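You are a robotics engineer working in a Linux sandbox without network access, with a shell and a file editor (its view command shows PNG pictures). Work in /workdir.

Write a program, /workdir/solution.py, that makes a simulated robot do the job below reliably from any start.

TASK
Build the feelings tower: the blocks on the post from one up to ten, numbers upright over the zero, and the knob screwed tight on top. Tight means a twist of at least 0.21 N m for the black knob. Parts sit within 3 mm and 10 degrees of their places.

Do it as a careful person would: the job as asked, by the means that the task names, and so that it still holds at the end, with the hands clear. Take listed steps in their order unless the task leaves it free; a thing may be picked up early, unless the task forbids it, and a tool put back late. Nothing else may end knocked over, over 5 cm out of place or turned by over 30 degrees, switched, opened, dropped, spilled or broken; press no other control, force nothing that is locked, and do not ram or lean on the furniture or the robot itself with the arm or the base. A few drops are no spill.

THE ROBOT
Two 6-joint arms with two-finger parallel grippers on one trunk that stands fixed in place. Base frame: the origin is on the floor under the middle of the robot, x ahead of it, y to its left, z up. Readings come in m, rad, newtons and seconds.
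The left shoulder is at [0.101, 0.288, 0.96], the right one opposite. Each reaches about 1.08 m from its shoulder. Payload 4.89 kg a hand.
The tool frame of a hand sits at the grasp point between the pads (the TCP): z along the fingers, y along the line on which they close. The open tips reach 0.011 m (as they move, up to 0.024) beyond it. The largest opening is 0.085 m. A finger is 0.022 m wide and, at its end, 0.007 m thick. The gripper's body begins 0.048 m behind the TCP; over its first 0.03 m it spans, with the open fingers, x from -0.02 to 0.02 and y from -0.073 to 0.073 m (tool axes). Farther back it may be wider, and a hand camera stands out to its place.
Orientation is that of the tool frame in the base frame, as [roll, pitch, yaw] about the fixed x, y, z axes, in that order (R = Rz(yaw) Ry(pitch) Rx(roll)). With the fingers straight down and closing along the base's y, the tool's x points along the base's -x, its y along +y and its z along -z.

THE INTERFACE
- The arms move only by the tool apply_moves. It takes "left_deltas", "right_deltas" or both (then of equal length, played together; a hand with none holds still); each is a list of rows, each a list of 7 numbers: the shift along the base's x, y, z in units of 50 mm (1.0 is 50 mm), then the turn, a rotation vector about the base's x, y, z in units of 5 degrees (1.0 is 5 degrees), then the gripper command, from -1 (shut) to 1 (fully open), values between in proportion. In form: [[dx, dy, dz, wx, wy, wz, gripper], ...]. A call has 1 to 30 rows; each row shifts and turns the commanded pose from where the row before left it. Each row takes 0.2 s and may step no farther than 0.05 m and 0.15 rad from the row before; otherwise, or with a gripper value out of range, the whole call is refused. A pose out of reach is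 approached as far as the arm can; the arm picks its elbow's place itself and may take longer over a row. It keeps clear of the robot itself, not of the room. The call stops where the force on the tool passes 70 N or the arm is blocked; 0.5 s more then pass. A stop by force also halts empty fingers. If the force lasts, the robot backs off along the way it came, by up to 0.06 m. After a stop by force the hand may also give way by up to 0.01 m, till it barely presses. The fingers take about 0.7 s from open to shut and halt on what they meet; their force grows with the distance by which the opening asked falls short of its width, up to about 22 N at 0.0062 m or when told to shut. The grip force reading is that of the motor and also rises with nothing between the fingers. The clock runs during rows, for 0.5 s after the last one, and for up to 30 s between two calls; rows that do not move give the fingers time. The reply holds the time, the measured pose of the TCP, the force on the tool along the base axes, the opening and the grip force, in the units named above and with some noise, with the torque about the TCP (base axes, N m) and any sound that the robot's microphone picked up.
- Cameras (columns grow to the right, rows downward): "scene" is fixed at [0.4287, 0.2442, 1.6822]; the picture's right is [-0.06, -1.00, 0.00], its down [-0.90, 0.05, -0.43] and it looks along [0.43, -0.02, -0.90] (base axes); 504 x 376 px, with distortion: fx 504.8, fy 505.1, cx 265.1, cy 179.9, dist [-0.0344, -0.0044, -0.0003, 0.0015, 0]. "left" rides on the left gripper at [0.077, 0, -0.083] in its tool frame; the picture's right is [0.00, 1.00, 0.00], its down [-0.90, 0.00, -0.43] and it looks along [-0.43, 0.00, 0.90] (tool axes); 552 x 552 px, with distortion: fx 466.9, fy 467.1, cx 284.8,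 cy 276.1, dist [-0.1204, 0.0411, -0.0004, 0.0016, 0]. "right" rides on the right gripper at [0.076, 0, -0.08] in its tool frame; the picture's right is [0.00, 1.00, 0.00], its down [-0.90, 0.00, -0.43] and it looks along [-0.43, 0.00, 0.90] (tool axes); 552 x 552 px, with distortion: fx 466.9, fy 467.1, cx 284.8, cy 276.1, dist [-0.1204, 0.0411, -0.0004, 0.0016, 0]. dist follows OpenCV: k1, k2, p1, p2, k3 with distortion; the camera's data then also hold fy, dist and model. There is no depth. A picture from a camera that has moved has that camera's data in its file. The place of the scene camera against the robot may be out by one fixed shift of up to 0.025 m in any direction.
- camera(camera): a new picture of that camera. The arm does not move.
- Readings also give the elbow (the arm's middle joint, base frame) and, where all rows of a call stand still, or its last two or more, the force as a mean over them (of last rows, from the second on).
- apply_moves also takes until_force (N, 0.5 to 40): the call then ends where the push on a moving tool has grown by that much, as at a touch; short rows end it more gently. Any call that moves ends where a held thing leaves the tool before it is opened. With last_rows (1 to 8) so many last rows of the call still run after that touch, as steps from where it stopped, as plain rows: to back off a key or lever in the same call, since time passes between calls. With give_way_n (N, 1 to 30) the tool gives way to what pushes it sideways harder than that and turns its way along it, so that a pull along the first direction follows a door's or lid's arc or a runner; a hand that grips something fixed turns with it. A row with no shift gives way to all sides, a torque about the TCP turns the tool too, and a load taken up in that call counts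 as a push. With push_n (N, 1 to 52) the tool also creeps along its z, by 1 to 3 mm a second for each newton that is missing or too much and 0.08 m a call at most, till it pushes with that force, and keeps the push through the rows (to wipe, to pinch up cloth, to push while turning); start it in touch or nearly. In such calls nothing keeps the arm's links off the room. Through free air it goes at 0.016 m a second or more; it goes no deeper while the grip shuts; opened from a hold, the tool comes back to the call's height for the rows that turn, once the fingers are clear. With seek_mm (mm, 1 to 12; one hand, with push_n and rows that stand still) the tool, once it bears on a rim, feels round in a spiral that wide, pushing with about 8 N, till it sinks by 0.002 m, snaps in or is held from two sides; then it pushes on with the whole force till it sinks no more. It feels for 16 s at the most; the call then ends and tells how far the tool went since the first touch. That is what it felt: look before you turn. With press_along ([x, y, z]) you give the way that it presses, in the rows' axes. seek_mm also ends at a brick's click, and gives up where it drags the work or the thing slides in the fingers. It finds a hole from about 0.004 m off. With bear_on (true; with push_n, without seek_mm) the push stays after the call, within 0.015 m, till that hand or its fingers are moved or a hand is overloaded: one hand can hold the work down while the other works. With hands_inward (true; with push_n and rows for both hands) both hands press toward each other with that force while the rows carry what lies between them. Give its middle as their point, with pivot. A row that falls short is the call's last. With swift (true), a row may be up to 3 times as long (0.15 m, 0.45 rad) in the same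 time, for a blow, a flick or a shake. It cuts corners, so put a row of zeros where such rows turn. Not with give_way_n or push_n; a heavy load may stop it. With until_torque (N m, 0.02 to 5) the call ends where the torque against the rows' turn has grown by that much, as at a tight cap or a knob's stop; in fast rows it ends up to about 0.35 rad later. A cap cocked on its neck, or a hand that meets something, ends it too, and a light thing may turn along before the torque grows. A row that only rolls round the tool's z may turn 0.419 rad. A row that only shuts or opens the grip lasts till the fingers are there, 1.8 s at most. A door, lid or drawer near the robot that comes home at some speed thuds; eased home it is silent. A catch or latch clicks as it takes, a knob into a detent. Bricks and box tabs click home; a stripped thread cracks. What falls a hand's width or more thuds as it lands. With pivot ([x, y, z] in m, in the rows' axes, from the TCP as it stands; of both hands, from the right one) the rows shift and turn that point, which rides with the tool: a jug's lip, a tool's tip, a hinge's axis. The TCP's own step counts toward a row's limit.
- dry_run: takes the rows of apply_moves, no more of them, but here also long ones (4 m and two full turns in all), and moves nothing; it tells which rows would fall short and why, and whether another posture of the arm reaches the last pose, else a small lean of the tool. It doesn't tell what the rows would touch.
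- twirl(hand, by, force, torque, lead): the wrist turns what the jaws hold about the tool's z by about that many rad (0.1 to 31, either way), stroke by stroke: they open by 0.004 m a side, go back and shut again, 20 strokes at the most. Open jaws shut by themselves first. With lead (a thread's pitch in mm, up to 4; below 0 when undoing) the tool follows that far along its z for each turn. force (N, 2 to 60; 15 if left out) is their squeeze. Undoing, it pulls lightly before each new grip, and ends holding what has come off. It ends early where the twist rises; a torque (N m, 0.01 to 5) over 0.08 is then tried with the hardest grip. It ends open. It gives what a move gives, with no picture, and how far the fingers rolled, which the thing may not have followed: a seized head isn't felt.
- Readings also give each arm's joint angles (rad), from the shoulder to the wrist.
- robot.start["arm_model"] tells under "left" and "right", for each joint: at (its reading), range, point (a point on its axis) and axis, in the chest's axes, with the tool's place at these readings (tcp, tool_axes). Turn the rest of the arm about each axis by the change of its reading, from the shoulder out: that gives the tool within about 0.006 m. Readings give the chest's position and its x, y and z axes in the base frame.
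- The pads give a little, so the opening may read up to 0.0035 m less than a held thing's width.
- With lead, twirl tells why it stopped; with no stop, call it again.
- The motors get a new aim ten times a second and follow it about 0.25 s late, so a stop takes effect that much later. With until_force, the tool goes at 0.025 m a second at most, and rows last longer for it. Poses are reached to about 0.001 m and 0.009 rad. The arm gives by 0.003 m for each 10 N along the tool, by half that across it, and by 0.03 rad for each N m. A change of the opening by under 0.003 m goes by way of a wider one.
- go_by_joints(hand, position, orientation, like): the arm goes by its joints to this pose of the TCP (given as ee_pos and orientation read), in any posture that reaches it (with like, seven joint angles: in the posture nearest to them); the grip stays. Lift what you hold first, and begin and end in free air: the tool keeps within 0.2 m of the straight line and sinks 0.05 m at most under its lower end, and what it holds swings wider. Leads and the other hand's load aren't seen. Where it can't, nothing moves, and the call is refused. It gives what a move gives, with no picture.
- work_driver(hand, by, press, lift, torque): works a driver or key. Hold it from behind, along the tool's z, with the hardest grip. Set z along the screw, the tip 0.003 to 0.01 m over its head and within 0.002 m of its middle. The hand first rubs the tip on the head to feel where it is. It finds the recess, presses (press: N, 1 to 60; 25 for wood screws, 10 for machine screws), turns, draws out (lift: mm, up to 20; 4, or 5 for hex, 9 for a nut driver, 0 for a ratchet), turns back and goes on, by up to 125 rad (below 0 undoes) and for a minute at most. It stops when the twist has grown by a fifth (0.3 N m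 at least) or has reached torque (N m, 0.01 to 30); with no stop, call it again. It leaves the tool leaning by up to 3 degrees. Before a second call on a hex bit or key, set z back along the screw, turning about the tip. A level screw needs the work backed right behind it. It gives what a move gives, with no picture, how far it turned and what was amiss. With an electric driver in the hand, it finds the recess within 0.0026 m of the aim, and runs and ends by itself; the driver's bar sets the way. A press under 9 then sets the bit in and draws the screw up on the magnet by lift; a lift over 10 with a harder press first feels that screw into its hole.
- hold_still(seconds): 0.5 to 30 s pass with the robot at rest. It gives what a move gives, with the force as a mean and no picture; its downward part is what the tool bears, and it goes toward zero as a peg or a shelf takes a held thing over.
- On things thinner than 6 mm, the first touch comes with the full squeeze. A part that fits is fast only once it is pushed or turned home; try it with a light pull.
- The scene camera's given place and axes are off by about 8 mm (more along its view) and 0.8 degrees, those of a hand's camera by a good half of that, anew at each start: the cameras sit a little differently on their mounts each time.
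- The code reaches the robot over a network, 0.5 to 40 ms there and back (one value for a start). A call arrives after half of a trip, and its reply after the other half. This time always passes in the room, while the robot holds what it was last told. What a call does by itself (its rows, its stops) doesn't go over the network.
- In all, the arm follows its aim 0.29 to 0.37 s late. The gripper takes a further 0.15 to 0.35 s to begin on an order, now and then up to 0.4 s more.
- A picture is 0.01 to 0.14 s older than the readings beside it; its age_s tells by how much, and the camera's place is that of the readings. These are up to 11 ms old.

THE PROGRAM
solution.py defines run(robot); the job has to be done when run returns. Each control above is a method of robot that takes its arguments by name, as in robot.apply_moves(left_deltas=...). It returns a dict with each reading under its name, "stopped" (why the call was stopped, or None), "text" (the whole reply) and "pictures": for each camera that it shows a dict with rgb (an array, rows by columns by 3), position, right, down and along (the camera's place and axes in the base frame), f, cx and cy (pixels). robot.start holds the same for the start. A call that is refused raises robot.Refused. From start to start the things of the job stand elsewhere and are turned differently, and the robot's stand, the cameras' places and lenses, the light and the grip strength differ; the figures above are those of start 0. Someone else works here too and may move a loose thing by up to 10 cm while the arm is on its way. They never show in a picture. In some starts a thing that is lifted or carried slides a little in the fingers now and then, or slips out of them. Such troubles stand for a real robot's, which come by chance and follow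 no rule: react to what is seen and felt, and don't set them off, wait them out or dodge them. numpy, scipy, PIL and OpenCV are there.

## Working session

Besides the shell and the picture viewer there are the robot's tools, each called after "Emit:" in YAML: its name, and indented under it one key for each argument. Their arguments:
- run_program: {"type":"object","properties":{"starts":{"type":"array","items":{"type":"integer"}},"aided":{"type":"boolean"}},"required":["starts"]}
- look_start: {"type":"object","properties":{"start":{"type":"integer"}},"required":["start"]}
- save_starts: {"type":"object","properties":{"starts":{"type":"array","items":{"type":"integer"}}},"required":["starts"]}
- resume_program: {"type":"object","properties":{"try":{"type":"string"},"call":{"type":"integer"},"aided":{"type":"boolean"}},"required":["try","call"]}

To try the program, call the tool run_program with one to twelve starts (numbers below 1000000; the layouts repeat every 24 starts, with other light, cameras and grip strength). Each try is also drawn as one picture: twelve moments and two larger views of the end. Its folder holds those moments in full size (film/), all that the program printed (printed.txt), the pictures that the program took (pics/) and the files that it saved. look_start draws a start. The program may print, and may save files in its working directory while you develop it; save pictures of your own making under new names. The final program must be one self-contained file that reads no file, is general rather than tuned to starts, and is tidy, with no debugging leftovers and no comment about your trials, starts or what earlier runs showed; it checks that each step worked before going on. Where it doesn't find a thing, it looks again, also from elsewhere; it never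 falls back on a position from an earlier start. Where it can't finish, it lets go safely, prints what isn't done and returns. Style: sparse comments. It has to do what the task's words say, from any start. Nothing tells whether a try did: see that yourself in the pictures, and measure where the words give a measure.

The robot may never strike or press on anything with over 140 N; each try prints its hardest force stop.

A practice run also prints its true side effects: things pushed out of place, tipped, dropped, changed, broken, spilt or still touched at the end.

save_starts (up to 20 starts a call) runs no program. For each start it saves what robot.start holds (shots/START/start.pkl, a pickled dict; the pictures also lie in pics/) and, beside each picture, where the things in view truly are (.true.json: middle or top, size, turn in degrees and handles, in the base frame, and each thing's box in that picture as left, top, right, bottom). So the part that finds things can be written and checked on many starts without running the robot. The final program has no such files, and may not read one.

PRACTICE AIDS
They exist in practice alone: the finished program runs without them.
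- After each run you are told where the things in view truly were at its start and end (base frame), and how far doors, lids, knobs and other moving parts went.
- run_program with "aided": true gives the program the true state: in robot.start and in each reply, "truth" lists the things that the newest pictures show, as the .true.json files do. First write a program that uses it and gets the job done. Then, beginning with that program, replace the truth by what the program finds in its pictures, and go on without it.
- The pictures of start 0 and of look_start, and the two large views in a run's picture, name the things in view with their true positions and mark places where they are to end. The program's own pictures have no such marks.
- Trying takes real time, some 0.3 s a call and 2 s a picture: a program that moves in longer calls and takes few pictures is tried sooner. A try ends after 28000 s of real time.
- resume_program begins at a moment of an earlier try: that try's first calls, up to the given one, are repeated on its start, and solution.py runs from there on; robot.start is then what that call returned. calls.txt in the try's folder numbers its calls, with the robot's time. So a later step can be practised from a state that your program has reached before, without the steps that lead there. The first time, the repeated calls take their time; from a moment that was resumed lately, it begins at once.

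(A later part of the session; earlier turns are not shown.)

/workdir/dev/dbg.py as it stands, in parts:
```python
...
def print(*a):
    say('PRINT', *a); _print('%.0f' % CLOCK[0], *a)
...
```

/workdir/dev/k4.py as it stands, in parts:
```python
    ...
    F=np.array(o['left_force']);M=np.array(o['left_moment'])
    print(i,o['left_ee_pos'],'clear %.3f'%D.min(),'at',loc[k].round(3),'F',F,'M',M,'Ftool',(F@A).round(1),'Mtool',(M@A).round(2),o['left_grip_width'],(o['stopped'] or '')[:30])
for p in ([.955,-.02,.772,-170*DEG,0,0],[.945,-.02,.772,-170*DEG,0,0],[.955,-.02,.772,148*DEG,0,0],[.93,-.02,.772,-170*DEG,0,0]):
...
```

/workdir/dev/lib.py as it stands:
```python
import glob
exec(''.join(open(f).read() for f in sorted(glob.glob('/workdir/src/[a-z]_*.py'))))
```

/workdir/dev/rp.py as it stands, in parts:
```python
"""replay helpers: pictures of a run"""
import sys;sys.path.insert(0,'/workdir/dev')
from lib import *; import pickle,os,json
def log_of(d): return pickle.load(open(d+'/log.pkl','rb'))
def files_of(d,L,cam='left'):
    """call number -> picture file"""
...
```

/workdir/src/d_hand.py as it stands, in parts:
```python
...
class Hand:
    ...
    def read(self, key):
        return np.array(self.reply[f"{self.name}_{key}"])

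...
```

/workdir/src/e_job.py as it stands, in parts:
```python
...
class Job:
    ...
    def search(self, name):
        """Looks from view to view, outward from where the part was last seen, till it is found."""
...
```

Emit:
run_program:
  starts: [52,42,26,39]

```text
start 52: the program ran to its end; ended at 900 s after 389 calls; force stops 0; side effects: none; picture: runs/011_start52/film.png
truly, at the start (base frame, m): tower stand middle [0.793, 0.202, 0.839], turned -94.0 degrees; number one block middle [0.941, -0.02, 0.739], turned 15.0 degrees; number two block middle [0.723, 0.438, 0.739], turned 158.0 degrees; number three block middle [0.905, 0.308, 0.739], turned 104.0 degrees; number four block middle [0.666, 0.176, 0.739], turned -137.0 degrees; number five block middle [0.875, 0.498, 0.739], turned -72.0 degrees; number six block middle [0.9, 0.125, 0.739], turned 177.0 degrees; number seven block middle [0.725, 0.344, 0.739], turned -121.0 degrees; number eight block middle [0.804, 0.065, 0.739], turned 95.0 degrees; number nine block middle [0.826, 0.338, 0.739], turned -76.0 degrees; number ten block middle [0.658, 0.063, 0.739], turned -114.0 degrees; black knob middle [0.901, 0.205, 0.741], turned 136.0 degrees; blue plug middle [0.646, -0.128, 0.737], turned 0.0 degrees; green plug middle [0.68, -0.052, 0.737], turned 0.0 degrees; white plug middle [0.714, -0.128, 0.737], turned 0.0 degrees; red plug middle [0.748, -0.052, 0.737], turned 0.0 degrees
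truly, at the end (base frame, m): tower stand middle [0.789, 0.203, 0.839], turned -98.0 degrees; number one block middle [0.789, 0.203, 0.767], turned -98.0 degrees; number two block middle [0.788, 0.203, 0.785], turned -98.0 degrees; number three block middle [0.788, 0.203, 0.803], turned -98.0 degrees; number four block middle [0.789, 0.204, 0.821], turned -98.0 degrees; number five block middle [0.788, 0.203, 0.839], turned -98.0 degrees; number six block middle [0.789, 0.204, 0.857], turned -98.0 degrees; number seven block middle [0.789, 0.203, 0.875], turned -99.0 degrees; number eight block middle [0.789, 0.204, 0.893], turned -98.0 degrees; number nine block middle [0.789, 0.203, 0.911], turned -98.0 degrees; number ten block middle [0.789, 0.203, 0.929], turned -98.0 degrees; black knob middle [0.789, 0.203, 0.948], turned 137.0 degrees; blue plug middle [0.646, -0.128, 0.737], turned 0.0 degrees
446 Trying again: block 4 lies otherwise than thought
450 Trying again: block 4 lies otherwise than thought
900 The tower is built and the knob is tight.
calls 390 cpu 106 odd 1

start 42: the program ran to its end; ended at 835 s after 428 calls; force stops 0; side effects: none; picture: runs/011_start42/film.png
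truly, at the start (base frame, m): tower stand middle [0.811, 0.224, 0.839], turned 156.0 degrees; number one block middle [0.929, 0.018, 0.739], turned 154.0 degrees; number two block middle [0.886, 0.468, 0.739], turned 119.0 degrees; number three block middle [0.916, 0.392, 0.739], turned -131.0 degrees; number four block middle [0.777, 0.052, 0.739], turned 80.0 degrees; number five block middle [0.713, 0.434, 0.739], turned 34.0 degrees; number six block middle [0.884, 0.098, 0.739], turned -35.0 degrees; number seven block middle [0.691, 0.053, 0.739], turned -178.0 degrees; number eight block middle [0.682, 0.238, 0.739], turned -71.0 degrees; number nine block middle [0.667, 0.343, 0.739], turned 164.0 degrees; number ten block middle [0.632, -0.032, 0.739], turned 90.0 degrees; black knob middle [0.649, 0.509, 0.741], turned -82.0 degrees; door lever middle [0.439, 0.666, 1.021], turned to -0.0 degrees (shut 0.0, open 40.0); blue plug middle [0.646, -0.128, 0.737], turned 0.0 degrees; green plug middle [0.68, -0.052, 0.737], turned 0.0 degrees; white plug middle [0.714, -0.128, 0.737], turned 0.0 degrees
truly, at the end (base frame, m): tower stand middle [0.811, 0.225, 0.839], turned 156.0 degrees; number one block middle [0.811, 0.224, 0.767], turned 156.0 degrees; number two block middle [0.811, 0.225, 0.785], turned 156.0 degrees; number three block middle [0.811, 0.224, 0.803], turned 156.0 degrees; number four block middle [0.811, 0.225, 0.821], turned 156.0 degrees; number five block middle [0.811, 0.225, 0.839], turned 156.0 degrees; number six block middle [0.811, 0.225, 0.857], turned 156.0 degrees; number seven block middle [0.811, 0.224, 0.875], turned 156.0 degrees; number eight block middle [0.811, 0.225, 0.893], turned 157.0 degrees; number nine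 block middle [0.811, 0.225, 0.911], turned 156.0 degrees; number ten block middle [0.811, 0.225, 0.929], turned 155.0 degrees; black knob middle [0.811, 0.225, 0.948], turned -174.0 degrees; blue plug middle [0.646, -0.128, 0.737], turned 0.0 degrees
truly, parts that move: door lever turns from 0 (shut) to 40 (open) degrees: -0 at the start, -0 to -0 on the way, -0 at the end
solution.py:430: RuntimeWarning: invalid value encountered in scalar divide
  best = cover.max(), cover.max() / stamp.sum(), part
135 Trying again: block 1 lies otherwise than thought
286 Trying again: block 3 lies otherwise than thought
538 Trying again: block 9 slipped from the fingers
835 The tower is built and the knob is tight.
calls 429 cpu 55 odd 3

start 26: the program ran to its end; ended at 2014 s after 709 calls; force stops 0; side effects: green lead b was pushed out of place; picture: runs/011_start26/film.png
truly, at the start (base frame, m): tower stand middle [0.806, 0.146, 0.839], turned 4.0 degrees; number one block middle [0.93, 0.068, 0.739], turned 65.0 degrees; number two block middle [0.653, 0.245, 0.739], turned 161.0 degrees; number three block middle [0.9, 0.288, 0.739], turned 80.0 degrees; number four block middle [0.821, -0.007, 0.739], turned -13.0 degrees; number five block middle [0.802, 0.392, 0.739], turned -154.0 degrees; number six block middle [0.689, 0.131, 0.739], turned -150.0 degrees; number seven block middle [0.707, 0.372, 0.739], turned 149.0 degrees; number eight block middle [0.956, 0.173, 0.739], turned -86.0 degrees; number nine block middle [0.745, 0.271, 0.739], turned 26.0 degrees; number ten block middle [0.661, 0.008, 0.739], turned 170.0 degrees; black knob middle [0.825, 0.27, 0.741], turned -72.0 degrees; door lever middle [0.439, 0.616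, 1.021], turned to -0.0 degrees (shut 0.0, open 40.0); green plug middle [0.68, -0.102, 0.737], turned 0.0 degrees; blue plug middle [0.646, -0.178, 0.737], turned 0.0 degrees; red plug middle [0.748, -0.102, 0.737], turned 0.0 degrees
truly, at the end (base frame, m): tower stand middle [0.806, 0.146, 0.839], turned 3.0 degrees; number one block middle [0.806, 0.146, 0.767], turned 3.0 degrees; number two block middle [0.806, 0.146, 0.785], turned 3.0 degrees; number three block middle [0.806, 0.146, 0.803], turned 3.0 degrees; number four block middle [0.806, 0.146, 0.821], turned 4.0 degrees; number five block middle [0.806, 0.146, 0.838], turned 4.0 degrees; number six block middle [0.806, 0.146, 0.856], turned 4.0 degrees; number seven block middle [0.806, 0.146, 0.874], turned 4.0 degrees; number eight block middle [0.806, 0.146, 0.892], turned 4.0 degrees; number nine block middle [0.806, 0.146, 0.91], turned 4.0 degrees; number ten block middle [0.806, 0.146, 0.928], turned 4.0 degrees; black knob middle [0.712, -0.131, 0.741], turned 63.0 degrees; door lever middle [0.439, 0.616, 1.021], turned to -0.0 degrees (shut 0.0, open 40.0); blue plug middle [0.646, -0.178, 0.737], turned 0.0 degrees; green plug middle [0.624, -0.105, 0.738], turned 3.0 degrees
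truly, parts that move: door lever turns from 0 (shut) to 40 (open) degrees: -0 at the start, -0 to -0 on the way, -0 at the end; door turns from 0 (shut) to 100 (open) degrees: 0 at the start, 0 to 0 on the way, 0 at the end
562 Trying again: the knob did not go home
646 Trying again: the hand met something on its way down to the knob
1311 Trying again: the knob lies otherwise than thought
1520 Trying again: the knob is not where it was
1571 Trying again: the fingers did not close on the knob
1621 Trying again: there is no way to get at the knob
1740 Trying again: the fingers did not close on the knob
1790 Trying again: there is no free path
1982 Trying again: the knob is not where it was
2010 Trying again: the knob is not where it was
2010 Stopped: the knob could not be put on.
2014 Not in place: the knob.
calls 710 cpu 1563 odd 6

start 39: the program ran to its end; ended at 683 s after 347 calls; force stops 4, the hardest at 90 N; side effects: tower knob is still touched; picture: runs/011_start39/film.png
truly, at the start (base frame, m): tower stand middle [0.875, 0.225, 0.839], turned 18.0 degrees; number one block middle [0.97, 0.002, 0.739], turned -138.0 degrees; number two block middle [0.742, 0.424, 0.739], turned -165.0 degrees; number three block middle [0.869, 0.455, 0.739], turned 30.0 degrees; number four block middle [0.711, 0.112, 0.739], turned 73.0 degrees; number five block middle [0.828, 0.352, 0.739], turned 48.0 degrees; number six block middle [0.926, 0.083, 0.739], turned -6.0 degrees; number seven block middle [0.698, 0.544, 0.739], turned -111.0 degrees; number eight block middle [0.823, 0.096, 0.739], turned 120.0 degrees; number nine block middle [0.732, 0.332, 0.739], turned -106.0 degrees; number ten block middle [0.674, 0.203, 0.739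], turned 61.0 degrees; black knob middle [0.904, 0.369, 0.741], turned 48.0 degrees; door lever middle [0.439, 0.666, 1.021], turned to -0.0 degrees (shut 0.0, open 40.0); blue plug middle [0.646, -0.128, 0.737], turned 0.0 degrees; green plug middle [0.68, -0.052, 0.737], turned 0.0 degrees; white plug middle [0.714, -0.128, 0.737], turned 0.0 degrees
truly, at the end (base frame, m): tower stand middle [0.855, 0.223, 0.839], turned 20.0 degrees; number one block middle [0.854, 0.222, 0.767], turned 20.0 degrees; number two block middle [0.854, 0.222, 0.785], turned 20.0 degrees; number three block middle [0.854, 0.222, 0.803], turned 20.0 degrees; number four block middle [0.855, 0.223, 0.821], turned 20.0 degrees; number five block middle [0.855, 0.223, 0.838], turned 20.0 degrees; number six block middle [0.855, 0.223, 0.856], turned 20.0 degrees; number seven block middle [0.855, 0.223, 0.874], turned 20.0 degrees; number eight block middle [0.855, 0.223, 0.892], turned 20.0 degrees; number nine block middle [0.855, 0.223, 0.91], turned 20.0 degrees; number ten block middle [0.855, 0.223, 0.928], turned 20.0 degrees; black knob middle [0.622, 0.349, 1.089], turned -144.0 degrees; door lever middle [0.439, 0.666, 1.021], turned to -0.0 degrees (shut 0.0, open 40.0); blue plug middle [0.646, -0.128, 0.737], turned 0.0 degrees
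truly, parts that move: door lever turns from 0 (shut) to 40 (open) degrees: -0 at the start, -0 to -0 on the way, -0 at the end; door turns from 0 (shut) to 100 (open) degrees: 0 at the start, 0 to 0 on the way, 0 at the end
649 Trying again: the knob did not go home
678 Stopped: there is no place to lay the knob down.
683 Not in place: the knob.
calls 348 cpu 35 odd 10
```

```bash
cd /workdir; for s in 26 39; do echo == $s; awk '/> pick knob/{f=1} f' runs/011_start$s/trace.txt | grep -v -E 'route|fitted' | head -42 | cut -c1-260; done
```

```text
== 26
 450.7 > pick knob[824.4, 270.9, 740.9] yaw -1 up 1.00
 450.7  best_grasp knob[824.4, 270.9, 740.9] yaw -1 up 1.00 -> [(824.4 270.9 759.2|-1.1 0.0 0.0) hold[0.0, 0.0, 18.3]]  
 454.6  confirm knob pic256 -> True knob[824.0, 270.7, 740.9] yaw -10 up 1.00 share 0.70 
 457.9  feel (824.0 270.7 759.2|-1.1 -0.0 -0.0) 6 -> False (824.3 271.0 759.6|-1.1 0.2 0.1) F [-0.3, -0.7, 0.2] 
 459.4  grip 0 -> None 0.0282 
 460.6  inspect -> True hold[-1.0, 0.9, 19.7] knob[824.7, 271.5, 798.5] yaw -10 up 1.00 share 0.92 
 460.6 > screw
 464.5  inspect -> True hold[4.1, 0.5, 14.6] knob[769.5, 154.1, 971.7] yaw -20 up 1.00 share 0.71 
 464.5  confirm stand pic263 -> True stand[805.6, 147.6, 747.6] yaw 4 up 1.00 share 0.82 
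 466.0  inspect -> True hold[5.7, 0.8, 12.9] knob[804.2, 148.1, 968.9] yaw -20 up 1.00 share 0.66 
 470.4  feel (811.0 145.8 961.0|-10.3 0.0 0.0) 3 -> True (811.7 145.3 977.6|-10.5 -0.0 -0.1) F [1.1, -0.5, 0.7] 
 473.3  inspect -> True hold[2.7, 0.1, 16.2] knob[778.4, 152.7, 963.0] yaw -19 up 1.00 share 0.81 
 473.3  confirm stand pic272 -> True stand[805.4, 147.5, 747.6] yaw 3 up 1.00 share 0.88 
 474.5  inspect -> True hold[5.9, 0.2, 13.1] knob[802.3, 148.0, 970.6] yaw -20 up 1.00 share 0.66 
 475.7  inspect -> True hold[6.5, 0.7, 12.3] knob[804.7, 147.3, 967.4] yaw -19 up 1.00 share 0.67 
 478.0  feel (811.7 145.6 960.4|-10.4 0.0 0.0) 3 -> True (812.0 145.3 977.5|-10.4 0.2 0.2) F [-0.1, -0.6, -0.2] 
 480.8  inspect -> True hold[5.1, 0.7, 14.1] knob[777.5, 151.8, 964.9] yaw -19 up 1.00 share 0.78 
 480.8  confirm stand pic281 -> True stand[805.4, 147.3, 747.6] yaw 3 up 1.00 share 0.88 
 482.1  inspect -> True hold[5.2, 0.7, 13.3] knob[805.7, 147.0, 967.3] yaw -19 up 1.00 share 0.73 
 483.3  feel (810.4 145.7 961.4|-10.4 0.0 0.0) 3 -> True (811.0 145.6 977.7|-10.4 -0.1 -0.0) F [-0.5, -0.5, 0.9] 
 485.5  feel (810.4 145.7 961.4|-10.4 0.0 0.0) 3 -> True (810.4 145.5 977.4|-10.4 0.0 -0.0) F [-0.1, -0.1, 1.1] 
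 519.2 !! call 287 [('heard', 'thud')]
 519.2 !! call 287 the grip shut on nothing
 519.2  twirl 12.57 0.15 -> False (808.7 144.5 979.1|19.3 0.1 0.2) rolled 5.76 w 0.0 
 519.2  > hold_stand
 526.3   feel (746.6 173.1 778.3|22.2 50.0 0.0) 4 -> True (746.1 173.4 781.6|21.9 50.0 -0.1) F [1.0, -0.8, 2.1] 
 534.7 !! call 294 the jaws are shut, and hold nothing
 534.7  twirl 15.71 0.34 -> False (807.7 145.6 971.9|-10.1 -0.9 -0.4) rolled 0.0 w 0.0 
 540.2 !! call 298 the jaws are shut, and hold nothing
 540.2  twirl 15.71 0.34 -> False (805.6 146.1 971.8|-10.1 -1.2 -0.1) rolled 0.0 w 0.0 
 545.7 !! call 302 the jaws are shut, and hold nothing
 545.7  twirl 15.71 0.34 -> False (806.3 146.9 971.8|-10.4 -1.6 -0.2) rolled 0.0 w 0.0 
 551.1 !! call 306 the jaws are shut, and hold nothing
 551.1  twirl 15.71 0.34 -> False (805.8 146.7 971.7|-10.4 -0.5 0.3) rolled 0.0 w 0.0 
 553.1   grip 0 -> None 0.0 
 555.1   feel (805.8 146.7 976.3|-10.4 0.0 0.0) 3 -> False (805.8 146.5 976.4|-10.4 -0.0 -0.3) F [-0.7, 0.6, -0.1] 
 556.4  knob_gap -> None  
 561.8 PRINT Trying again: the knob did not go home
 561.8 > search knob
 569.4  examine knob[1018.7, -163.8, 744.9] yaw 94 up 0.00 pic313 -> False None cpu10
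 590.5  examine knob[771.6, 264.8, 744.9] yaw -0 up 0.00 pic319 -> False None cpu12
 604.9  examine knob[772.4, 263.4, 744.9] yaw 6 up 0.00 pic319 -> False None cpu10
== 39
 422.4 > pick knob[904.4, 368.7, 741.3] yaw 0 up 1.00
 422.4  best_grasp knob[904.4, 368.7, 741.3] yaw 0 up 1.00 -> [(904.4 368.7 759.6|5.6 0.0 0.0) hold[0.0, 0.0, 18.3]]  
 426.0  confirm knob pic258 -> True knob[903.6, 369.0, 741.3] yaw 6 up 1.00 share 0.76 
 429.2  feel (903.6 369.0 759.6|5.6 -0.0 -0.0) 6 -> False (903.8 369.1 759.8|5.9 -0.0 -0.0) F [0.6, -0.4, -0.1] 
 430.7  grip 0 -> None 0.0292 
 432.0  inspect -> True hold[-1.6, 0.0, 19.7] knob[904.6, 369.1, 800.2] yaw 6 up 1.00 share 0.88 
 432.0 > screw
 435.7  inspect -> True hold[0.9, -0.3, 17.6] knob[843.1, 226.4, 969.2] yaw -4 up 1.00 share 0.69 
 435.7  confirm stand pic265 -> True stand[875.2, 224.8, 748.0] yaw 18 up 1.00 share 1.00 
 437.1  inspect -> True hold[4.4, -0.0, 13.8] knob[871.8, 225.5, 969.3] yaw -4 up 1.00 share 0.67 
 441.6  feel (879.5 224.5 962.3|-4.3 0.0 0.0) 3 -> True (879.0 224.6 977.6|-4.1 -0.3 -0.2) F [-0.1, 0.1, 1.2] 
 444.5  inspect -> True hold[3.5, -0.2, 14.9] knob[845.9, 226.1, 966.0] yaw -4 up 1.00 share 0.75 
 444.5  confirm stand pic274 -> True stand[875.2, 224.9, 748.0] yaw 18 up 1.00 share 1.00 
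 445.7  inspect -> True hold[5.0, -0.3, 12.9] knob[873.9, 224.5, 968.5] yaw -4 up 1.00 share 0.70 
 450.3  feel (880.2 224.8 961.5|-4.3 0.0 0.0) 3 -> True (880.0 225.0 977.8|-3.9 0.1 0.2) F [-0.7, -0.4, 0.5] 
 453.1  inspect -> True hold[3.4, -0.2, 15.0] knob[846.0, 226.8, 965.0] yaw -4 up 1.00 share 0.75 
 453.1  confirm stand pic283 -> True stand[875.1, 225.0, 748.0] yaw 18 up 1.00 share 1.00 
 454.4  inspect -> True hold[4.6, -0.2, 13.3] knob[873.9, 225.7, 969.1] yaw -4 up 1.00 share 0.66 
 456.7  feel (879.7 224.8 961.9|-4.3 0.0 0.0) 3 -> True (880.1 224.9 977.5|-4.4 0.2 0.2) F [-0.1, -0.5, 0.8] 
 458.9  feel (879.7 224.8 961.9|-4.3 0.0 0.0) 3 -> True (880.1 224.9 977.4|-4.4 0.2 0.2) F [-0.1, 0.0, 0.6] 
 493.0 !! call 290 the grip shut on nothing
 493.0  twirl 12.57 0.15 -> False (877.7 224.3 983.8|25.7 0.5 0.0) rolled 5.76 w 0.0004 
 493.0  > hold_stand
 499.9   feel (812.7 234.3 778.7|43.4 50.0 0.0) 4 -> True (812.5 234.7 781.5|43.3 50.1 -0.1) F [0.0, 0.1, 0.7] 
 505.9 !! call 296 stopped in row 2 (left hand): the force on the tool passed its limit at 90 N (the readings are from after the stop); the commanded pose is now the measured one
 527.1 !! call 297 the grip shut on nothing
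 527.1  twirl 15.71 0.34 -> False (879.5 223.6 982.9|25.6 -0.2 0.2) rolled 2.618 w 0.0004 
 530.8 !! call 300 stopped in row 2 (left hand): the force on the tool passed its limit at 88 N (the readings are from after the stop); the commanded pose is now the measured one
 533.0 !! call 301 the jaws are shut, and hold nothing
 533.0  twirl 15.71 0.34 -> False (881.2 222.6 982.7|-4.4 0.6 0.5) rolled 0.0 w 0.0004 
 536.1 !! call 304 stopped in row 2 (left hand): the force on the tool passed its limit at 86 N (the readings are from after the stop); the commanded pose is now the measured one
 538.3 !! call 305 the jaws are shut, and hold nothing
 538.3  twirl 15.71 0.34 -> False (881.6 223.4 982.7|-4.1 1.1 0.2) rolled 0.0 w 0.0004 
 541.4 !! call 308 stopped in row 2 (left hand): the force on the tool passed its limit at 89 N (the readings are from after the stop); the commanded pose is now the measured one
 543.6 !! call 309 the jaws are shut, and hold nothing
 543.6  twirl 15.71 0.34 -> False (881.7 224.1 982.7|-4.4 0.9 0.2) rolled 0.0 w 0.0004 
 545.6   grip 0 -> None 0.0004 
 547.5   feel (881.7 224.1 976.8|-4.4 0.0 0.0) 3 -> True (881.8 224.6 982.4|-4.4 -0.1 -0.1) F [0.3, 0.1, 1.7] 
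 548.6  knob_gap -> -0.00138  
 548.6  > unscrew (879.7 224.8 960.5|-4.3 0.0 0.0) hold[4.6, -0.2, 13.3]
 550.1   grip 0.0456 -> None 0.0457 
 552.7   feel (879.7 224.8 960.5|-4.3 0.0 0.0) 6 -> False (879.6 224.8 960.6|-4.4 -0.2 -0.1) F [0.7, -0.3, 0.5] 
```

View /workdir/runs/011_start39/film.png

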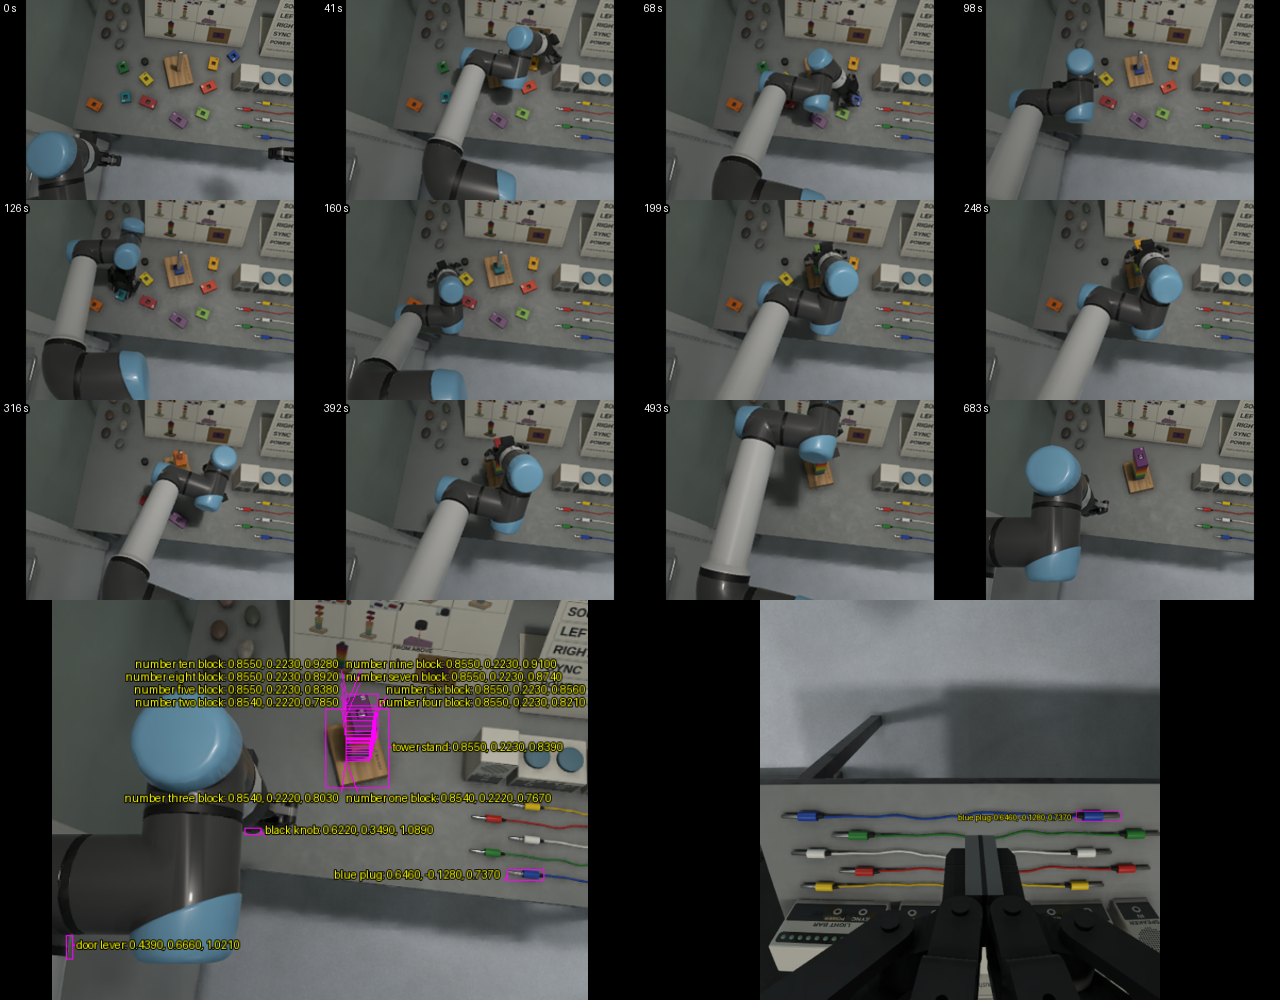

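```bash
cd /workdir; cat > dev/k6.py <<'EOF'
import sys;sys.path.insert(0,'/workdir/dev')
from rp import *
import re
tiles=[]
for d in sys.argv[1:]:
    L=log_of(d);F=files_of(d,L)
    tr=open(d+'/trace.txt').read();tr=tr[tr.rindex('> pick knob',0,tr.index('> screw')):]
    print(d);print('\n'.join(l[:120] for l in tr.split('\n') if 'inspect' in l)[:500])
    n=int(re.search(r'confirm knob pic(\d+)',tr).group(1))
    ids=[i for i in sorted(F) if i>n and 0.02<L[i][2]['left_grip_width']<0.035][:3]
    row=[]
    for i in ids:
        im=cv2.imread(F[i])[220:450,170:400].astype(float);im=(255*(im/255)**.55).astype(np.uint8)
        row.append(cv2.resize(im,None,fx=1.8,fy=1.8,interpolation=cv2.INTER_CUBIC))
    tiles.append(np.hstack(row))
cv2.imwrite('v/k6.png',np.vstack(tiles))
EOF
python dev/k6.py runs/011_start39 runs/011_start26 runs/011_start42
```

```text
runs/011_start39
 432.0  inspect -> True hold[-1.6, 0.0, 19.7] knob[904.6, 369.1, 800.2] yaw 6 up 1.00 share 0.88 
 435.7  inspect -> True hold[0.9, -0.3, 17.6] knob[843.1, 226.4, 969.2] yaw -4 up 1.00 share 0.69 
 437.1  inspect -> True hold[4.4, -0.0, 13.8] knob[871.8, 225.5, 969.3] yaw -4 up 1.00 share 0.67 
 444.5  inspect -> True hold[3.5, -0.2, 14.9] knob[845.9, 226.1, 966.0] yaw -4 up 1.00 share 0.75 
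 445.7  inspect -> True hold[5.0, -0.3, 12.9] knob[873.9, 224.5, 968.5] yaw -4 up 1.00 share 0.70 
 453.1Traceback (most recent call last):
  File "/workdir/dev/k6.py", line 10, in <module>
    ids=[i for i in sorted(F) if i>n and 0.02<L[i][2]['left_grip_width']<0.035][:3]
                                              ~~~~~~~^^^^^^^^^^^^^^^^^^^
KeyError: 'left_grip_width'
```

View /workdir/v/k6.png

```text
The path /workdir/v/k6.png does not exist. Please provide a valid path.
```

```bash
cd /workdir; sed -i "s/0.02<L\[i\]\[2\]\['left_grip_width'\]<0.035/0.02<L[i-1][2].get('left_grip_width',0)<0.035/" dev/k6.py; python dev/k6.py runs/011_start39 runs/011_start26 runs/011_start42
```

```text
runs/011_start39
 432.0  inspect -> True hold[-1.6, 0.0, 19.7] knob[904.6, 369.1, 800.2] yaw 6 up 1.00 share 0.88 
 435.7  inspect -> True hold[0.9, -0.3, 17.6] knob[843.1, 226.4, 969.2] yaw -4 up 1.00 share 0.69 
 437.1  inspect -> True hold[4.4, -0.0, 13.8] knob[871.8, 225.5, 969.3] yaw -4 up 1.00 share 0.67 
 444.5  inspect -> True hold[3.5, -0.2, 14.9] knob[845.9, 226.1, 966.0] yaw -4 up 1.00 share 0.75 
 445.7  inspect -> True hold[5.0, -0.3, 12.9] knob[873.9, 224.5, 968.5] yaw -4 up 1.00 share 0.70 
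 453.1
runs/011_start26
 460.6  inspect -> True hold[-1.0, 0.9, 19.7] knob[824.7, 271.5, 798.5] yaw -10 up 1.00 share 0.92 
 464.5  inspect -> True hold[4.1, 0.5, 14.6] knob[769.5, 154.1, 971.7] yaw -20 up 1.00 share 0.71 
 466.0  inspect -> True hold[5.7, 0.8, 12.9] knob[804.2, 148.1, 968.9] yaw -20 up 1.00 share 0.66 
 473.3  inspect -> True hold[2.7, 0.1, 16.2] knob[778.4, 152.7, 963.0] yaw -19 up 1.00 share 0.81 
 474.5  inspect -> True hold[5.9, 0.2, 13.1] knob[802.3, 148.0, 970.6] yaw -20 up 1.00 share 0.66 
 475
runs/011_start42
 602.2  inspect -> True hold[-0.8, 0.5, 24.7] knob[648.2, 511.5, 802.1] yaw -2 up 1.00 share 0.92 
 620.6  inspect -> True hold[-0.7, 0.1, 19.2] knob[665.4, 381.2, 802.2] yaw -57 up 1.00 share 0.90 
 624.1  inspect -> True hold[1.1, 0.5, 19.2] knob[781.8, 225.7, 966.1] yaw -71 up 1.00 share 0.70 
 625.2  inspect -> True hold[-1.1, 0.3, 20.9] knob[813.3, 225.7, 966.3] yaw -71 up 1.00 share 0.77 
```

View /workdir/v/k6.png

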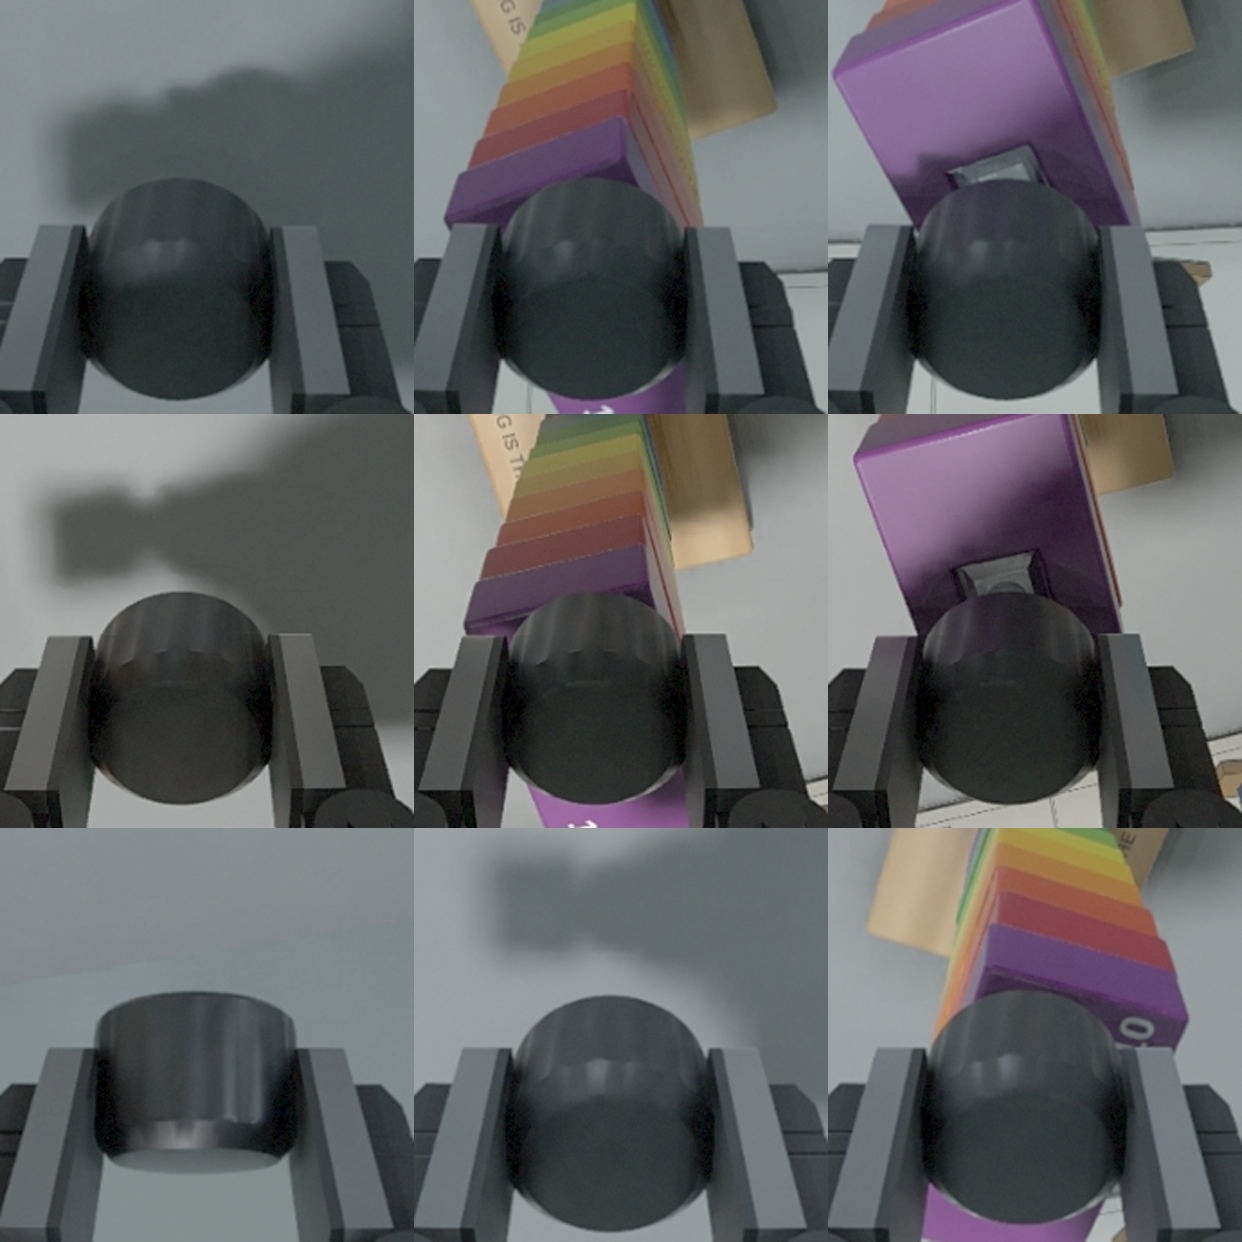

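```bash
cd /workdir; cat > dev/k7.py <<'EOF'
import re,glob,numpy as np
for f in sorted(glob.glob('runs/01*/trace.txt')+glob.glob('runs/008*/trace.txt')):
    prev=None
    for l in open(f):
        if '> pick' in l: prev=None
        if 'feel' in l or 'INJECT' in l: prev=None
        m=re.search(r'inspect -> (\w+) hold(\[.*?\]) (\w+)\[.*share (\S+)',l)
        if m:
            h=np.array(eval(m.group(2)))
            if prev is not None and np.linalg.norm(h-prev)>1.2: print(f[5:16],l[:7],m.group(3),prev,h,(h-prev).round(1),m.group(4))
            prev=h
EOF
python dev/k7.py; awk '/> search knob/{f=1} f' runs/011_start26/trace.txt | grep -v -E 'route|fitted' | cut -c1-200 | head -70
```

```text
008_start27  392.3  8 [-0.7 -0.3 22.1] [ 0.3 -0.1 23. ] [1.  0.2 0.9] 0.76
008_start27  393.8  8 [ 0.3 -0.1 23. ] [-0.7 -0.  22. ] [-1.   0.1 -1. ] 0.90
008_start45  413.3  9 [ 0.6 -0.1 25. ] [-1.2 -0.1 23.2] [-1.8  0.  -1.8] 0.91
010_start29  875.4  knob [-2.1 -0.5 19.6] [-1.1  0.  19. ] [ 1.   0.5 -0.6] 0.70
011_start26  464.5  knob [-1.   0.9 19.7] [ 4.1  0.5 14.6] [ 5.1 -0.4 -5.1] 0.71
011_start26  466.0  knob [ 4.1  0.5 14.6] [ 5.7  0.8 12.9] [ 1.6  0.3 -1.7] 0.66
011_start26  474.5  knob [ 2.7  0.1 16.2] [ 5.9  0.2 13.1] [ 3.2  0.1 -3.1] 0.66
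011_start39  222.4  5 [ 0.1  0.4 23.3] [ 1.1  0.4 24.6] [1.  0.  1.3] 0.89
011_start39  246.4  6 [-0.3  0.  22.8] [ 2.5  0.3 25.7] [2.8 0.3 2.9] 0.90
011_start39  388.8  9 [-0.6  0.2 22.5] [ 0.2  0.1 25.6] [ 0.8 -0.1  3.1] 0.83
011_start39  435.7  knob [-1.6  0.  19.7] [ 0.9 -0.3 17.6] [ 2.5 -0.3 -2.1] 0.69
011_start39  437.1  knob [ 0.9 -0.3 17.6] [ 4.4 -0.  13.8] [ 3.5  0.3 -3.8] 0.67
011_start39  445.7  knob [ 3.5 -0.2 14.9] [ 5.  -0.3 12.9] [ 1.5 -0.1 -2. ] 0.70
011_start39  454.4  knob [ 3.4 -0.2 15. ] [ 4.6 -0.2 13.3] [ 1.2  0.  -1.7] 0.66
011_start39  656.3  knob [9.2 0.8 2.9] [10.6  0.9  1.6] [ 1.4  0.1 -1.3] 0.74
011_start42   98.7  1 [-6.4  0.5 27.1] [-3.9  0.2 25. ] [ 2.5 -0.3 -2.1] 0.71
011_start42  100.5  1 [-3.9  0.2 25. ] [-0.9 -0.2 25.1] [ 3.  -0.4  0.1] 0.69
011_start42  253.8  2 [ 0.1  0.4 23. ] [ 1.   0.4 24.7] [0.9 0.  1.7] 0.84
011_start42  387.7  5 [-1.4  0.6 21.5] [-0.   0.8 22.8] [1.4 0.2 1.3] 0.91
011_start42  624.1  knob [-0.7  0.1 19.2] [ 1.1  0.5 19.2] [1.8 0.4 0. ] 0.70
011_start42  625.2  knob [ 1.1  0.5 19.2] [-1.1  0.3 20.9] [-2.2 -0.2  1.7] 0.77
011_start52  317.9  1 [-0.1 -0.1 21.7] [ 1.6  0.3 23.9] [1.7 0.4 2.2] 0.85
 561.8 > search knob
 569.4  examine knob[1018.7, -163.8, 744.9] yaw 94 up 0.00 pic313 -> False None cpu10
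 590.5  examine knob[771.6, 264.8, 744.9] yaw -0 up 0.00 pic319 -> False None cpu12
 604.9  examine knob[772.4, 263.4, 744.9] yaw 6 up 0.00 pic319 -> False None cpu10
 622.3  examine knob[788.6, 133.2, 768.9] yaw -16 up 1.00 pic329 -> True knob[788.0, 145.0, 774.2] yaw 86 up 0.19 cpu9
 622.3 > pick knob[788.0, 145.0, 774.2] yaw 86 up 0.19
 622.3  best_grasp knob[788.0, 145.0, 774.2] yaw 86 up 0.19 -> [(769.8 143.2 789.6|-174.2 -50.0 0.0) hold[-0.0, 0.0, 23.8]]  
 641.9  confirm knob pic336 -> True knob[789.0, 145.5, 773.3] yaw 88 up 0.13 share 0.79 
 644.4  feel (771.9 144.1 789.8|-175.6 -46.3 0.3) 6 -> True (772.8 143.7 817.0|-175.1 -46.3 -0.1) F [1.4, -0.4, 1.4] 
 645.5 PRINT Trying again: the hand met something on its way down to the knob
 645.5 > search knob
 666.6  examine knob[983.3, 433.6, 744.9] yaw 159 up 0.00 pic347 -> False None cpu9
 683.9  examine knob[1010.8, 506.8, 740.9] yaw 6 up 1.00 pic353 -> False None cpu9
 696.6  examine knob[1008.1, 500.7, 744.9] yaw 107 up 0.00 pic353 -> False None cpu9
 714.4  examine knob[835.0, 88.1, 744.9] yaw 15 up 0.00 pic363 -> False None cpu8
 725.6  examine knob[837.0, 89.8, 740.9] yaw 26 up 1.00 pic363 -> False None cpu9
 741.7  examine knob[708.9, -124.7, 744.9] yaw 39 up 0.00 pic373 -> True knob[710.5, -126.3, 742.9] yaw 51 up 1.00 cpu11
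 741.7 > pick knob[710.5, -126.3, 742.9] yaw 51 up 1.00
 741.7  best_grasp knob[710.5, -126.3, 742.9] yaw 51 up 1.00 -> None  
 741.7  > coax knob[710.5, -126.3, 742.9] yaw 51 up 1.00
 754.7   shifts knob[710.5, -126.3, 742.9] yaw 51 up 1.00 -> [[0.077, 0.021, 0.0] [0.069, 0.04, 0.0] [0.057, 0.057, 0.0] ..22]  cpu52
 754.7   stroke knob[710.5, -126.3, 742.9] yaw 51 up 1.00 [0.077, 0.021, 0.0] False -> [-0.0111 (683.5 -131.6 764.1|-74.0 23.9 -0.8) (768.5 -108.9 764.1|-74.0 23.9 -0.8)]  
 754.7   stroke knob[710.5, -126.3, 742.9] yaw 51 up 1.00 [0.077, 0.021, 0.0] True -> [0.003554 (709.9 -122.2 778.8|-188.0 -22.5 0.1) (787.2 -101.5 778.8|-188.0 -22.5 0.1)]  
 796.5   feel (709.9 -122.2 773.8|-188.0 -22.5 0.1) 3 -> True (709.3 -121.6 777.6|-187.4 -22.5 -0.1) F [-0.1, 0.1, 1.4] 
 800.7   feel (786.6 -100.9 776.6|-187.4 -22.5 -0.1) 10 -> False (786.4 -101.1 776.5|-187.4 -22.5 -0.1) F [0.0, 0.9, 0.0] 
 801.8 > search knob
 807.6  examine knob[804.8, -183.6, 744.9] yaw 97 up 0.00 pic386 -> False None cpu10
 821.3  examine knob[804.8, -181.6, 744.9] yaw 97 up 0.00 pic386 -> False None cpu10
 839.6  examine knob[713.5, -126.6, 740.9] yaw 3 up 1.00 pic396 -> True knob[713.3, -126.0, 740.9] yaw -1 up 1.00 cpu10
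 839.6 > pick knob[713.3, -126.0, 740.9] yaw -1 up 1.00
 839.6  best_grasp knob[713.3, -126.0, 740.9] yaw -1 up 1.00 -> None  
 839.6  > coax knob[713.3, -126.0, 740.9] yaw -1 up 1.00
 852.2   shifts knob[713.3, -126.0, 740.9] yaw -1 up 1.00 -> [[0.077, 0.021, 0.0] [0.069, 0.04, 0.0] [0.057, 0.057, 0.0] ..23]  cpu56
 852.2   stroke knob[713.3, -126.0, 740.9] yaw -1 up 1.00 [0.077, 0.021, 0.0] False -> [-0.01206 (685.1 -137.2 763.2|18.4 19.2 0.6) (770.1 -114.5 763.2|18.4 19.2 0.6)]  
 852.2   stroke knob[713.3, -126.0, 740.9] yaw -1 up 1.00 [0.077, 0.021, 0.0] True -> [0.0004549 (710.3 -128.9 775.7|-35.8 21.5 0.0) (787.6 -108.2 775.7|-35.8 21.5 0.0)]  
 852.2   stroke knob[713.3, -126.0, 740.9] yaw -1 up 1.00 [0.077, 0.021, 0.0] False -> [-0.01204 (687.4 -134.4 763.2|93.7 21.6 0.6) (772.4 -111.6 763.2|93.7 21.6 0.6)]  
 852.2   stroke knob[713.3, -126.0, 740.9] yaw -1 up 1.00 [0.077, 0.021, 0.0] True -> [0.00046 (711.1 -122.9 775.7|19.1 22.3 -0.1) (788.3 -102.1 775.7|19.1 22.3 -0.1)]  
 852.2   stroke knob[713.3, -126.0, 740.9] yaw -1 up 1.00 [0.069, 0.04, 0.0] False -> [-0.01205 (686.2 -145.0 763.2|1.8 21.5 0.6) (762.4 -101.0 763.2|1.8 21.5 0.6)]  
 852.2   stroke knob[713.3, -126.0, 740.9] yaw -1 up 1.00 [0.069, 0.04, 0.0] True -> [0.0004426 (714.0 -129.8 775.7|8.9 20.0 0.2) (783.3 -89.8 775.7|8.9 20.0 0.2)]  
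 852.2   stroke knob[713.3, -126.0, 740.9] yaw -1 up 1.00 [0.069, 0.04, 0.0] False -> [-0.01205 (683.5 -139.4 763.2|-120.0 -20.3 0.4) (759.7 -95.4 763.2|-120.0 -20.3 0.4)]  
 852.2   stroke knob[713.3, -126.0, 740.9] yaw -1 up 1.00 [0.069, 0.04, 0.0] True -> [0.0004633 (709.5 -127.8 775.7|134.2 -23.0 -0.0) (778.8 -87.8 775.7|134.2 -23.0 -0.0)]  
 852.2   stroke knob[713.3, -126.0, 740.9] yaw -1 up 1.00 [0.027, 0.007, 0.0] False -> [-0.01206 (683.7 -130.0 763.2|-179.9 -19.9 0.4) (718.5 -120.7 763.2|-179.9 -19.9 0.4)]  
 852.2   stroke knob[713.3, -126.0, 740.9] yaw -1 up 1.00 [0.027, 0.007, 0.0] True -> [0.0004526 (711.9 -122.4 775.7|-167.9 -21.2 0.1) (738.9 -115.1 775.7|-167.9 -21.2 0.1)]  
 852.2   stroke knob[713.3, -126.0, 740.9] yaw -1 up 1.00 [0.027, 0.007, 0.0] False -> [-0.01206 (680.8 -130.8 763.2|37.4 -19.5 -0.2) (715.6 -121.5 763.2|37.4 -19.5 -0.2)]  
 852.2   stroke knob[713.3, -126.0, 740.9] yaw -1 up 1.00 [0.027, 0.007, 0.0] True -> [0.0004518 (710.7 -128.9 775.7|-47.9 -21.1 0.0) (737.7 -121.6 775.7|-47.9 -21.1 0.0)]  
 852.2   stroke knob[713.3, -126.0, 740.9] yaw -1 up 1.00 [0.024, 0.014, 0.0] False -> [-0.01204 (690.3 -142.3 763.2|-95.1 -21.7 -0.2) (721.5 -124.3 763.2|-95.1 -21.7 -0.2)]  
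 852.2   stroke knob[713.3, -126.0, 740.9] yaw -1 up 1.00 [0.024, 0.014, 0.0] True -> [0.0004656 (716.2 -129.3 775.7|-116.4 -23.5 -0.1) (740.4 -115.3 775.7|-116.4 -23.5 -0.1)]  
 852.2   stroke knob[713.3, -126.0, 740.9] yaw -1 up 1.00 [0.024, 0.014, 0.0] False -> [-0.01206 (690.3 -142.6 763.2|-98.9 19.4 -0.1) (721.5 -124.6 763.2|-98.9 19.4 -0.1)]  
 852.2   stroke knob[713.3, -126.0, 740.9] yaw -1 up 1.00 [0.024, 0.014, 0.0] True -> [0.0004602 (717.0 -124.1 775.7|-48.7 -22.4 -0.1) (741.3 -110.1 775.7|-48.7 -22.4 -0.1)]  
 892.1   feel (716.2 -129.3 770.7|-116.4 -23.5 -0.1) 3 -> True (716.6 -128.6 777.8|-116.5 -23.7 0.0) F [-0.8, -0.4, 1.4] 
 894.1   feel (740.8 -114.6 776.8|-116.5 -23.7 0.0) 10 -> False (740.6 -114.3 776.8|-116.5 -23.7 0.0) F [0.2, 0.2, -0.5] 
 895.2 > search knob
 900.9  examine knob[753.9, -84.4, 744.9] yaw 72 up 0.00 pic409 -> True knob[710.5, -127.7, 740.9] yaw -12 up 1.00 cpu9
 900.9 > pick knob[710.5, -127.7, 740.9] yaw -12 up 1.00
 900.9  best_grasp knob[710.5, -127.7, 740.9] yaw -12 up 1.00 -> None  
 900.9  > coax knob[710.5, -127.7, 740.9] yaw -12 up 1.00
 913.3   shifts knob[710.5, -127.7, 740.9] yaw -12 up 1.00 -> [[-0.042, 0.042, 0.0] [0.077, 0.021, 0.0] [0.069, 0.04, 0.0] ..22]  cpu58
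 913.3   stroke knob[710.5, -127.7, 740.9] yaw -12 up 1.00 [-0.042, 0.042, 0.0] False -> [-0.01206 (732.2 -146.1 763.3|2.4 20.0 -1.4) (684.2 -98.0 763.3|2.4 20.0 -1.4)]  
 913.3   stroke knob[710.5, -127.7, 740.9] yaw -12 up 1.00 [-0.042, 0.042, 0.0] True -> [0.0004583 (708.0 -124.4 775.7|23.7 22.1 -0.0) (665.6 -81.9 775.7|23.7 22.1 -0.0)]  
 913.3   stroke knob[710.5, -127.7, 740.9] yaw -12 up 1.00 [-0.042, 0.042, 0.0] False -> [-0.01204 (728.5 -149.2 763.2|74.0 22.0 -0.5) (680.4 -101.1 763.2|74.0 22.0 -0.5)]  
 913.3   stroke knob[710.5, -127.7, 740.9] yaw -12 up 1.00 [-0.042, 0.042, 0.0] True -> [0.0004677 (710.1 -123.5 775.6|163.2 -24.0 0.1) (667.6 -81.1 775.6|163.2 -24.0 0.1)]  cpu2
 913.3   stroke knob[710.5, -127.7, 740.9] yaw -12 up 1.00 [0.077, 0.021, 0.0] False -> [-0.01205 (678.3 -138.8 763.2|-35.0 20.6 0.2) (763.3 -116.0 763.2|-35.0 20.6 0.2)]  
 913.3   stroke knob[710.5, -127.7, 740.9] yaw -12 up 1.00 [0.077, 0.021, 0.0] True -> [0.0004691 (709.0 -132.0 775.6|-169.6 -24.5 -0.1) (786.3 -111.3 775.6|-169.6 -24.5 -0.1)]  
 913.3   stroke knob[710.5, -127.7, 740.9] yaw -12 up 1.00 [0.077, 0.021, 0.0] False -> [-0.01207 (683.3 -132.4 763.2|149.2 -18.9 0.1) (768.3 -109.7 763.2|149.2 -18.9 0.1)]  cpu2
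 913.3   stroke knob[710.5, -127.7, 740.9] yaw -12 up 1.00 [0.077, 0.021, 0.0] True -> [0.0004626 (710.0 -132.0 775.7|7.1 22.8 0.0) (787.3 -111.3 775.7|7.1 22.8 0.0)]  cpu2
 913.3   stroke knob[710.5, -127.7, 740.9] yaw -12 up 1.00 [-0.02, 0.02, 0.0] False -> [-0.01204 (731.8 -145.7 763.2|-184.4 -21.9 0.4) (706.4 -120.2 763.2|-184.4 -21.9 0.4)]  
 913.3   stroke knob[710.5, -127.7, 740.9] yaw -12 up 1.00 [-0.02, 0.02, 0.0] True -> [0.00047 (712.5 -123.7 775.6|-55.1 24.8 -0.2) (692.7 -103.9 775.6|-55.1 24.8 -0.2)]  
 913.3   stroke knob[710.5, -127.7, 740.9] yaw -12 up 1.00 [-0.02, 0.02, 0.0] False -> [-0.01206 (735.8 -150.7 763.2|-108.1 -20.1 -0.4) (710.4 -125.2 763.2|-108.1 -20.1 -0.4)]  cpu2
 913.3   stroke knob[710.5, -127.7, 740.9] yaw -12 up 1.00 [-0.02, 0.02, 0.0] True -> [0.0004357 (711.1 -124.0 775.7|-14.6 -19.2 -0.2) (691.3 -104.2 775.7|-14.6 -19.2 -0.2)]  cpu2
 913.3   stroke knob[710.5, -127.7, 740.9] yaw -12 up 1.00 [0.027, 0.007, 0.0] False -> [-0.01206 (684.1 -134.1 763.2|116.6 -19.9 0.5) (718.9 -124.8 763.2|116.6 -19.9 0.5)]  
```

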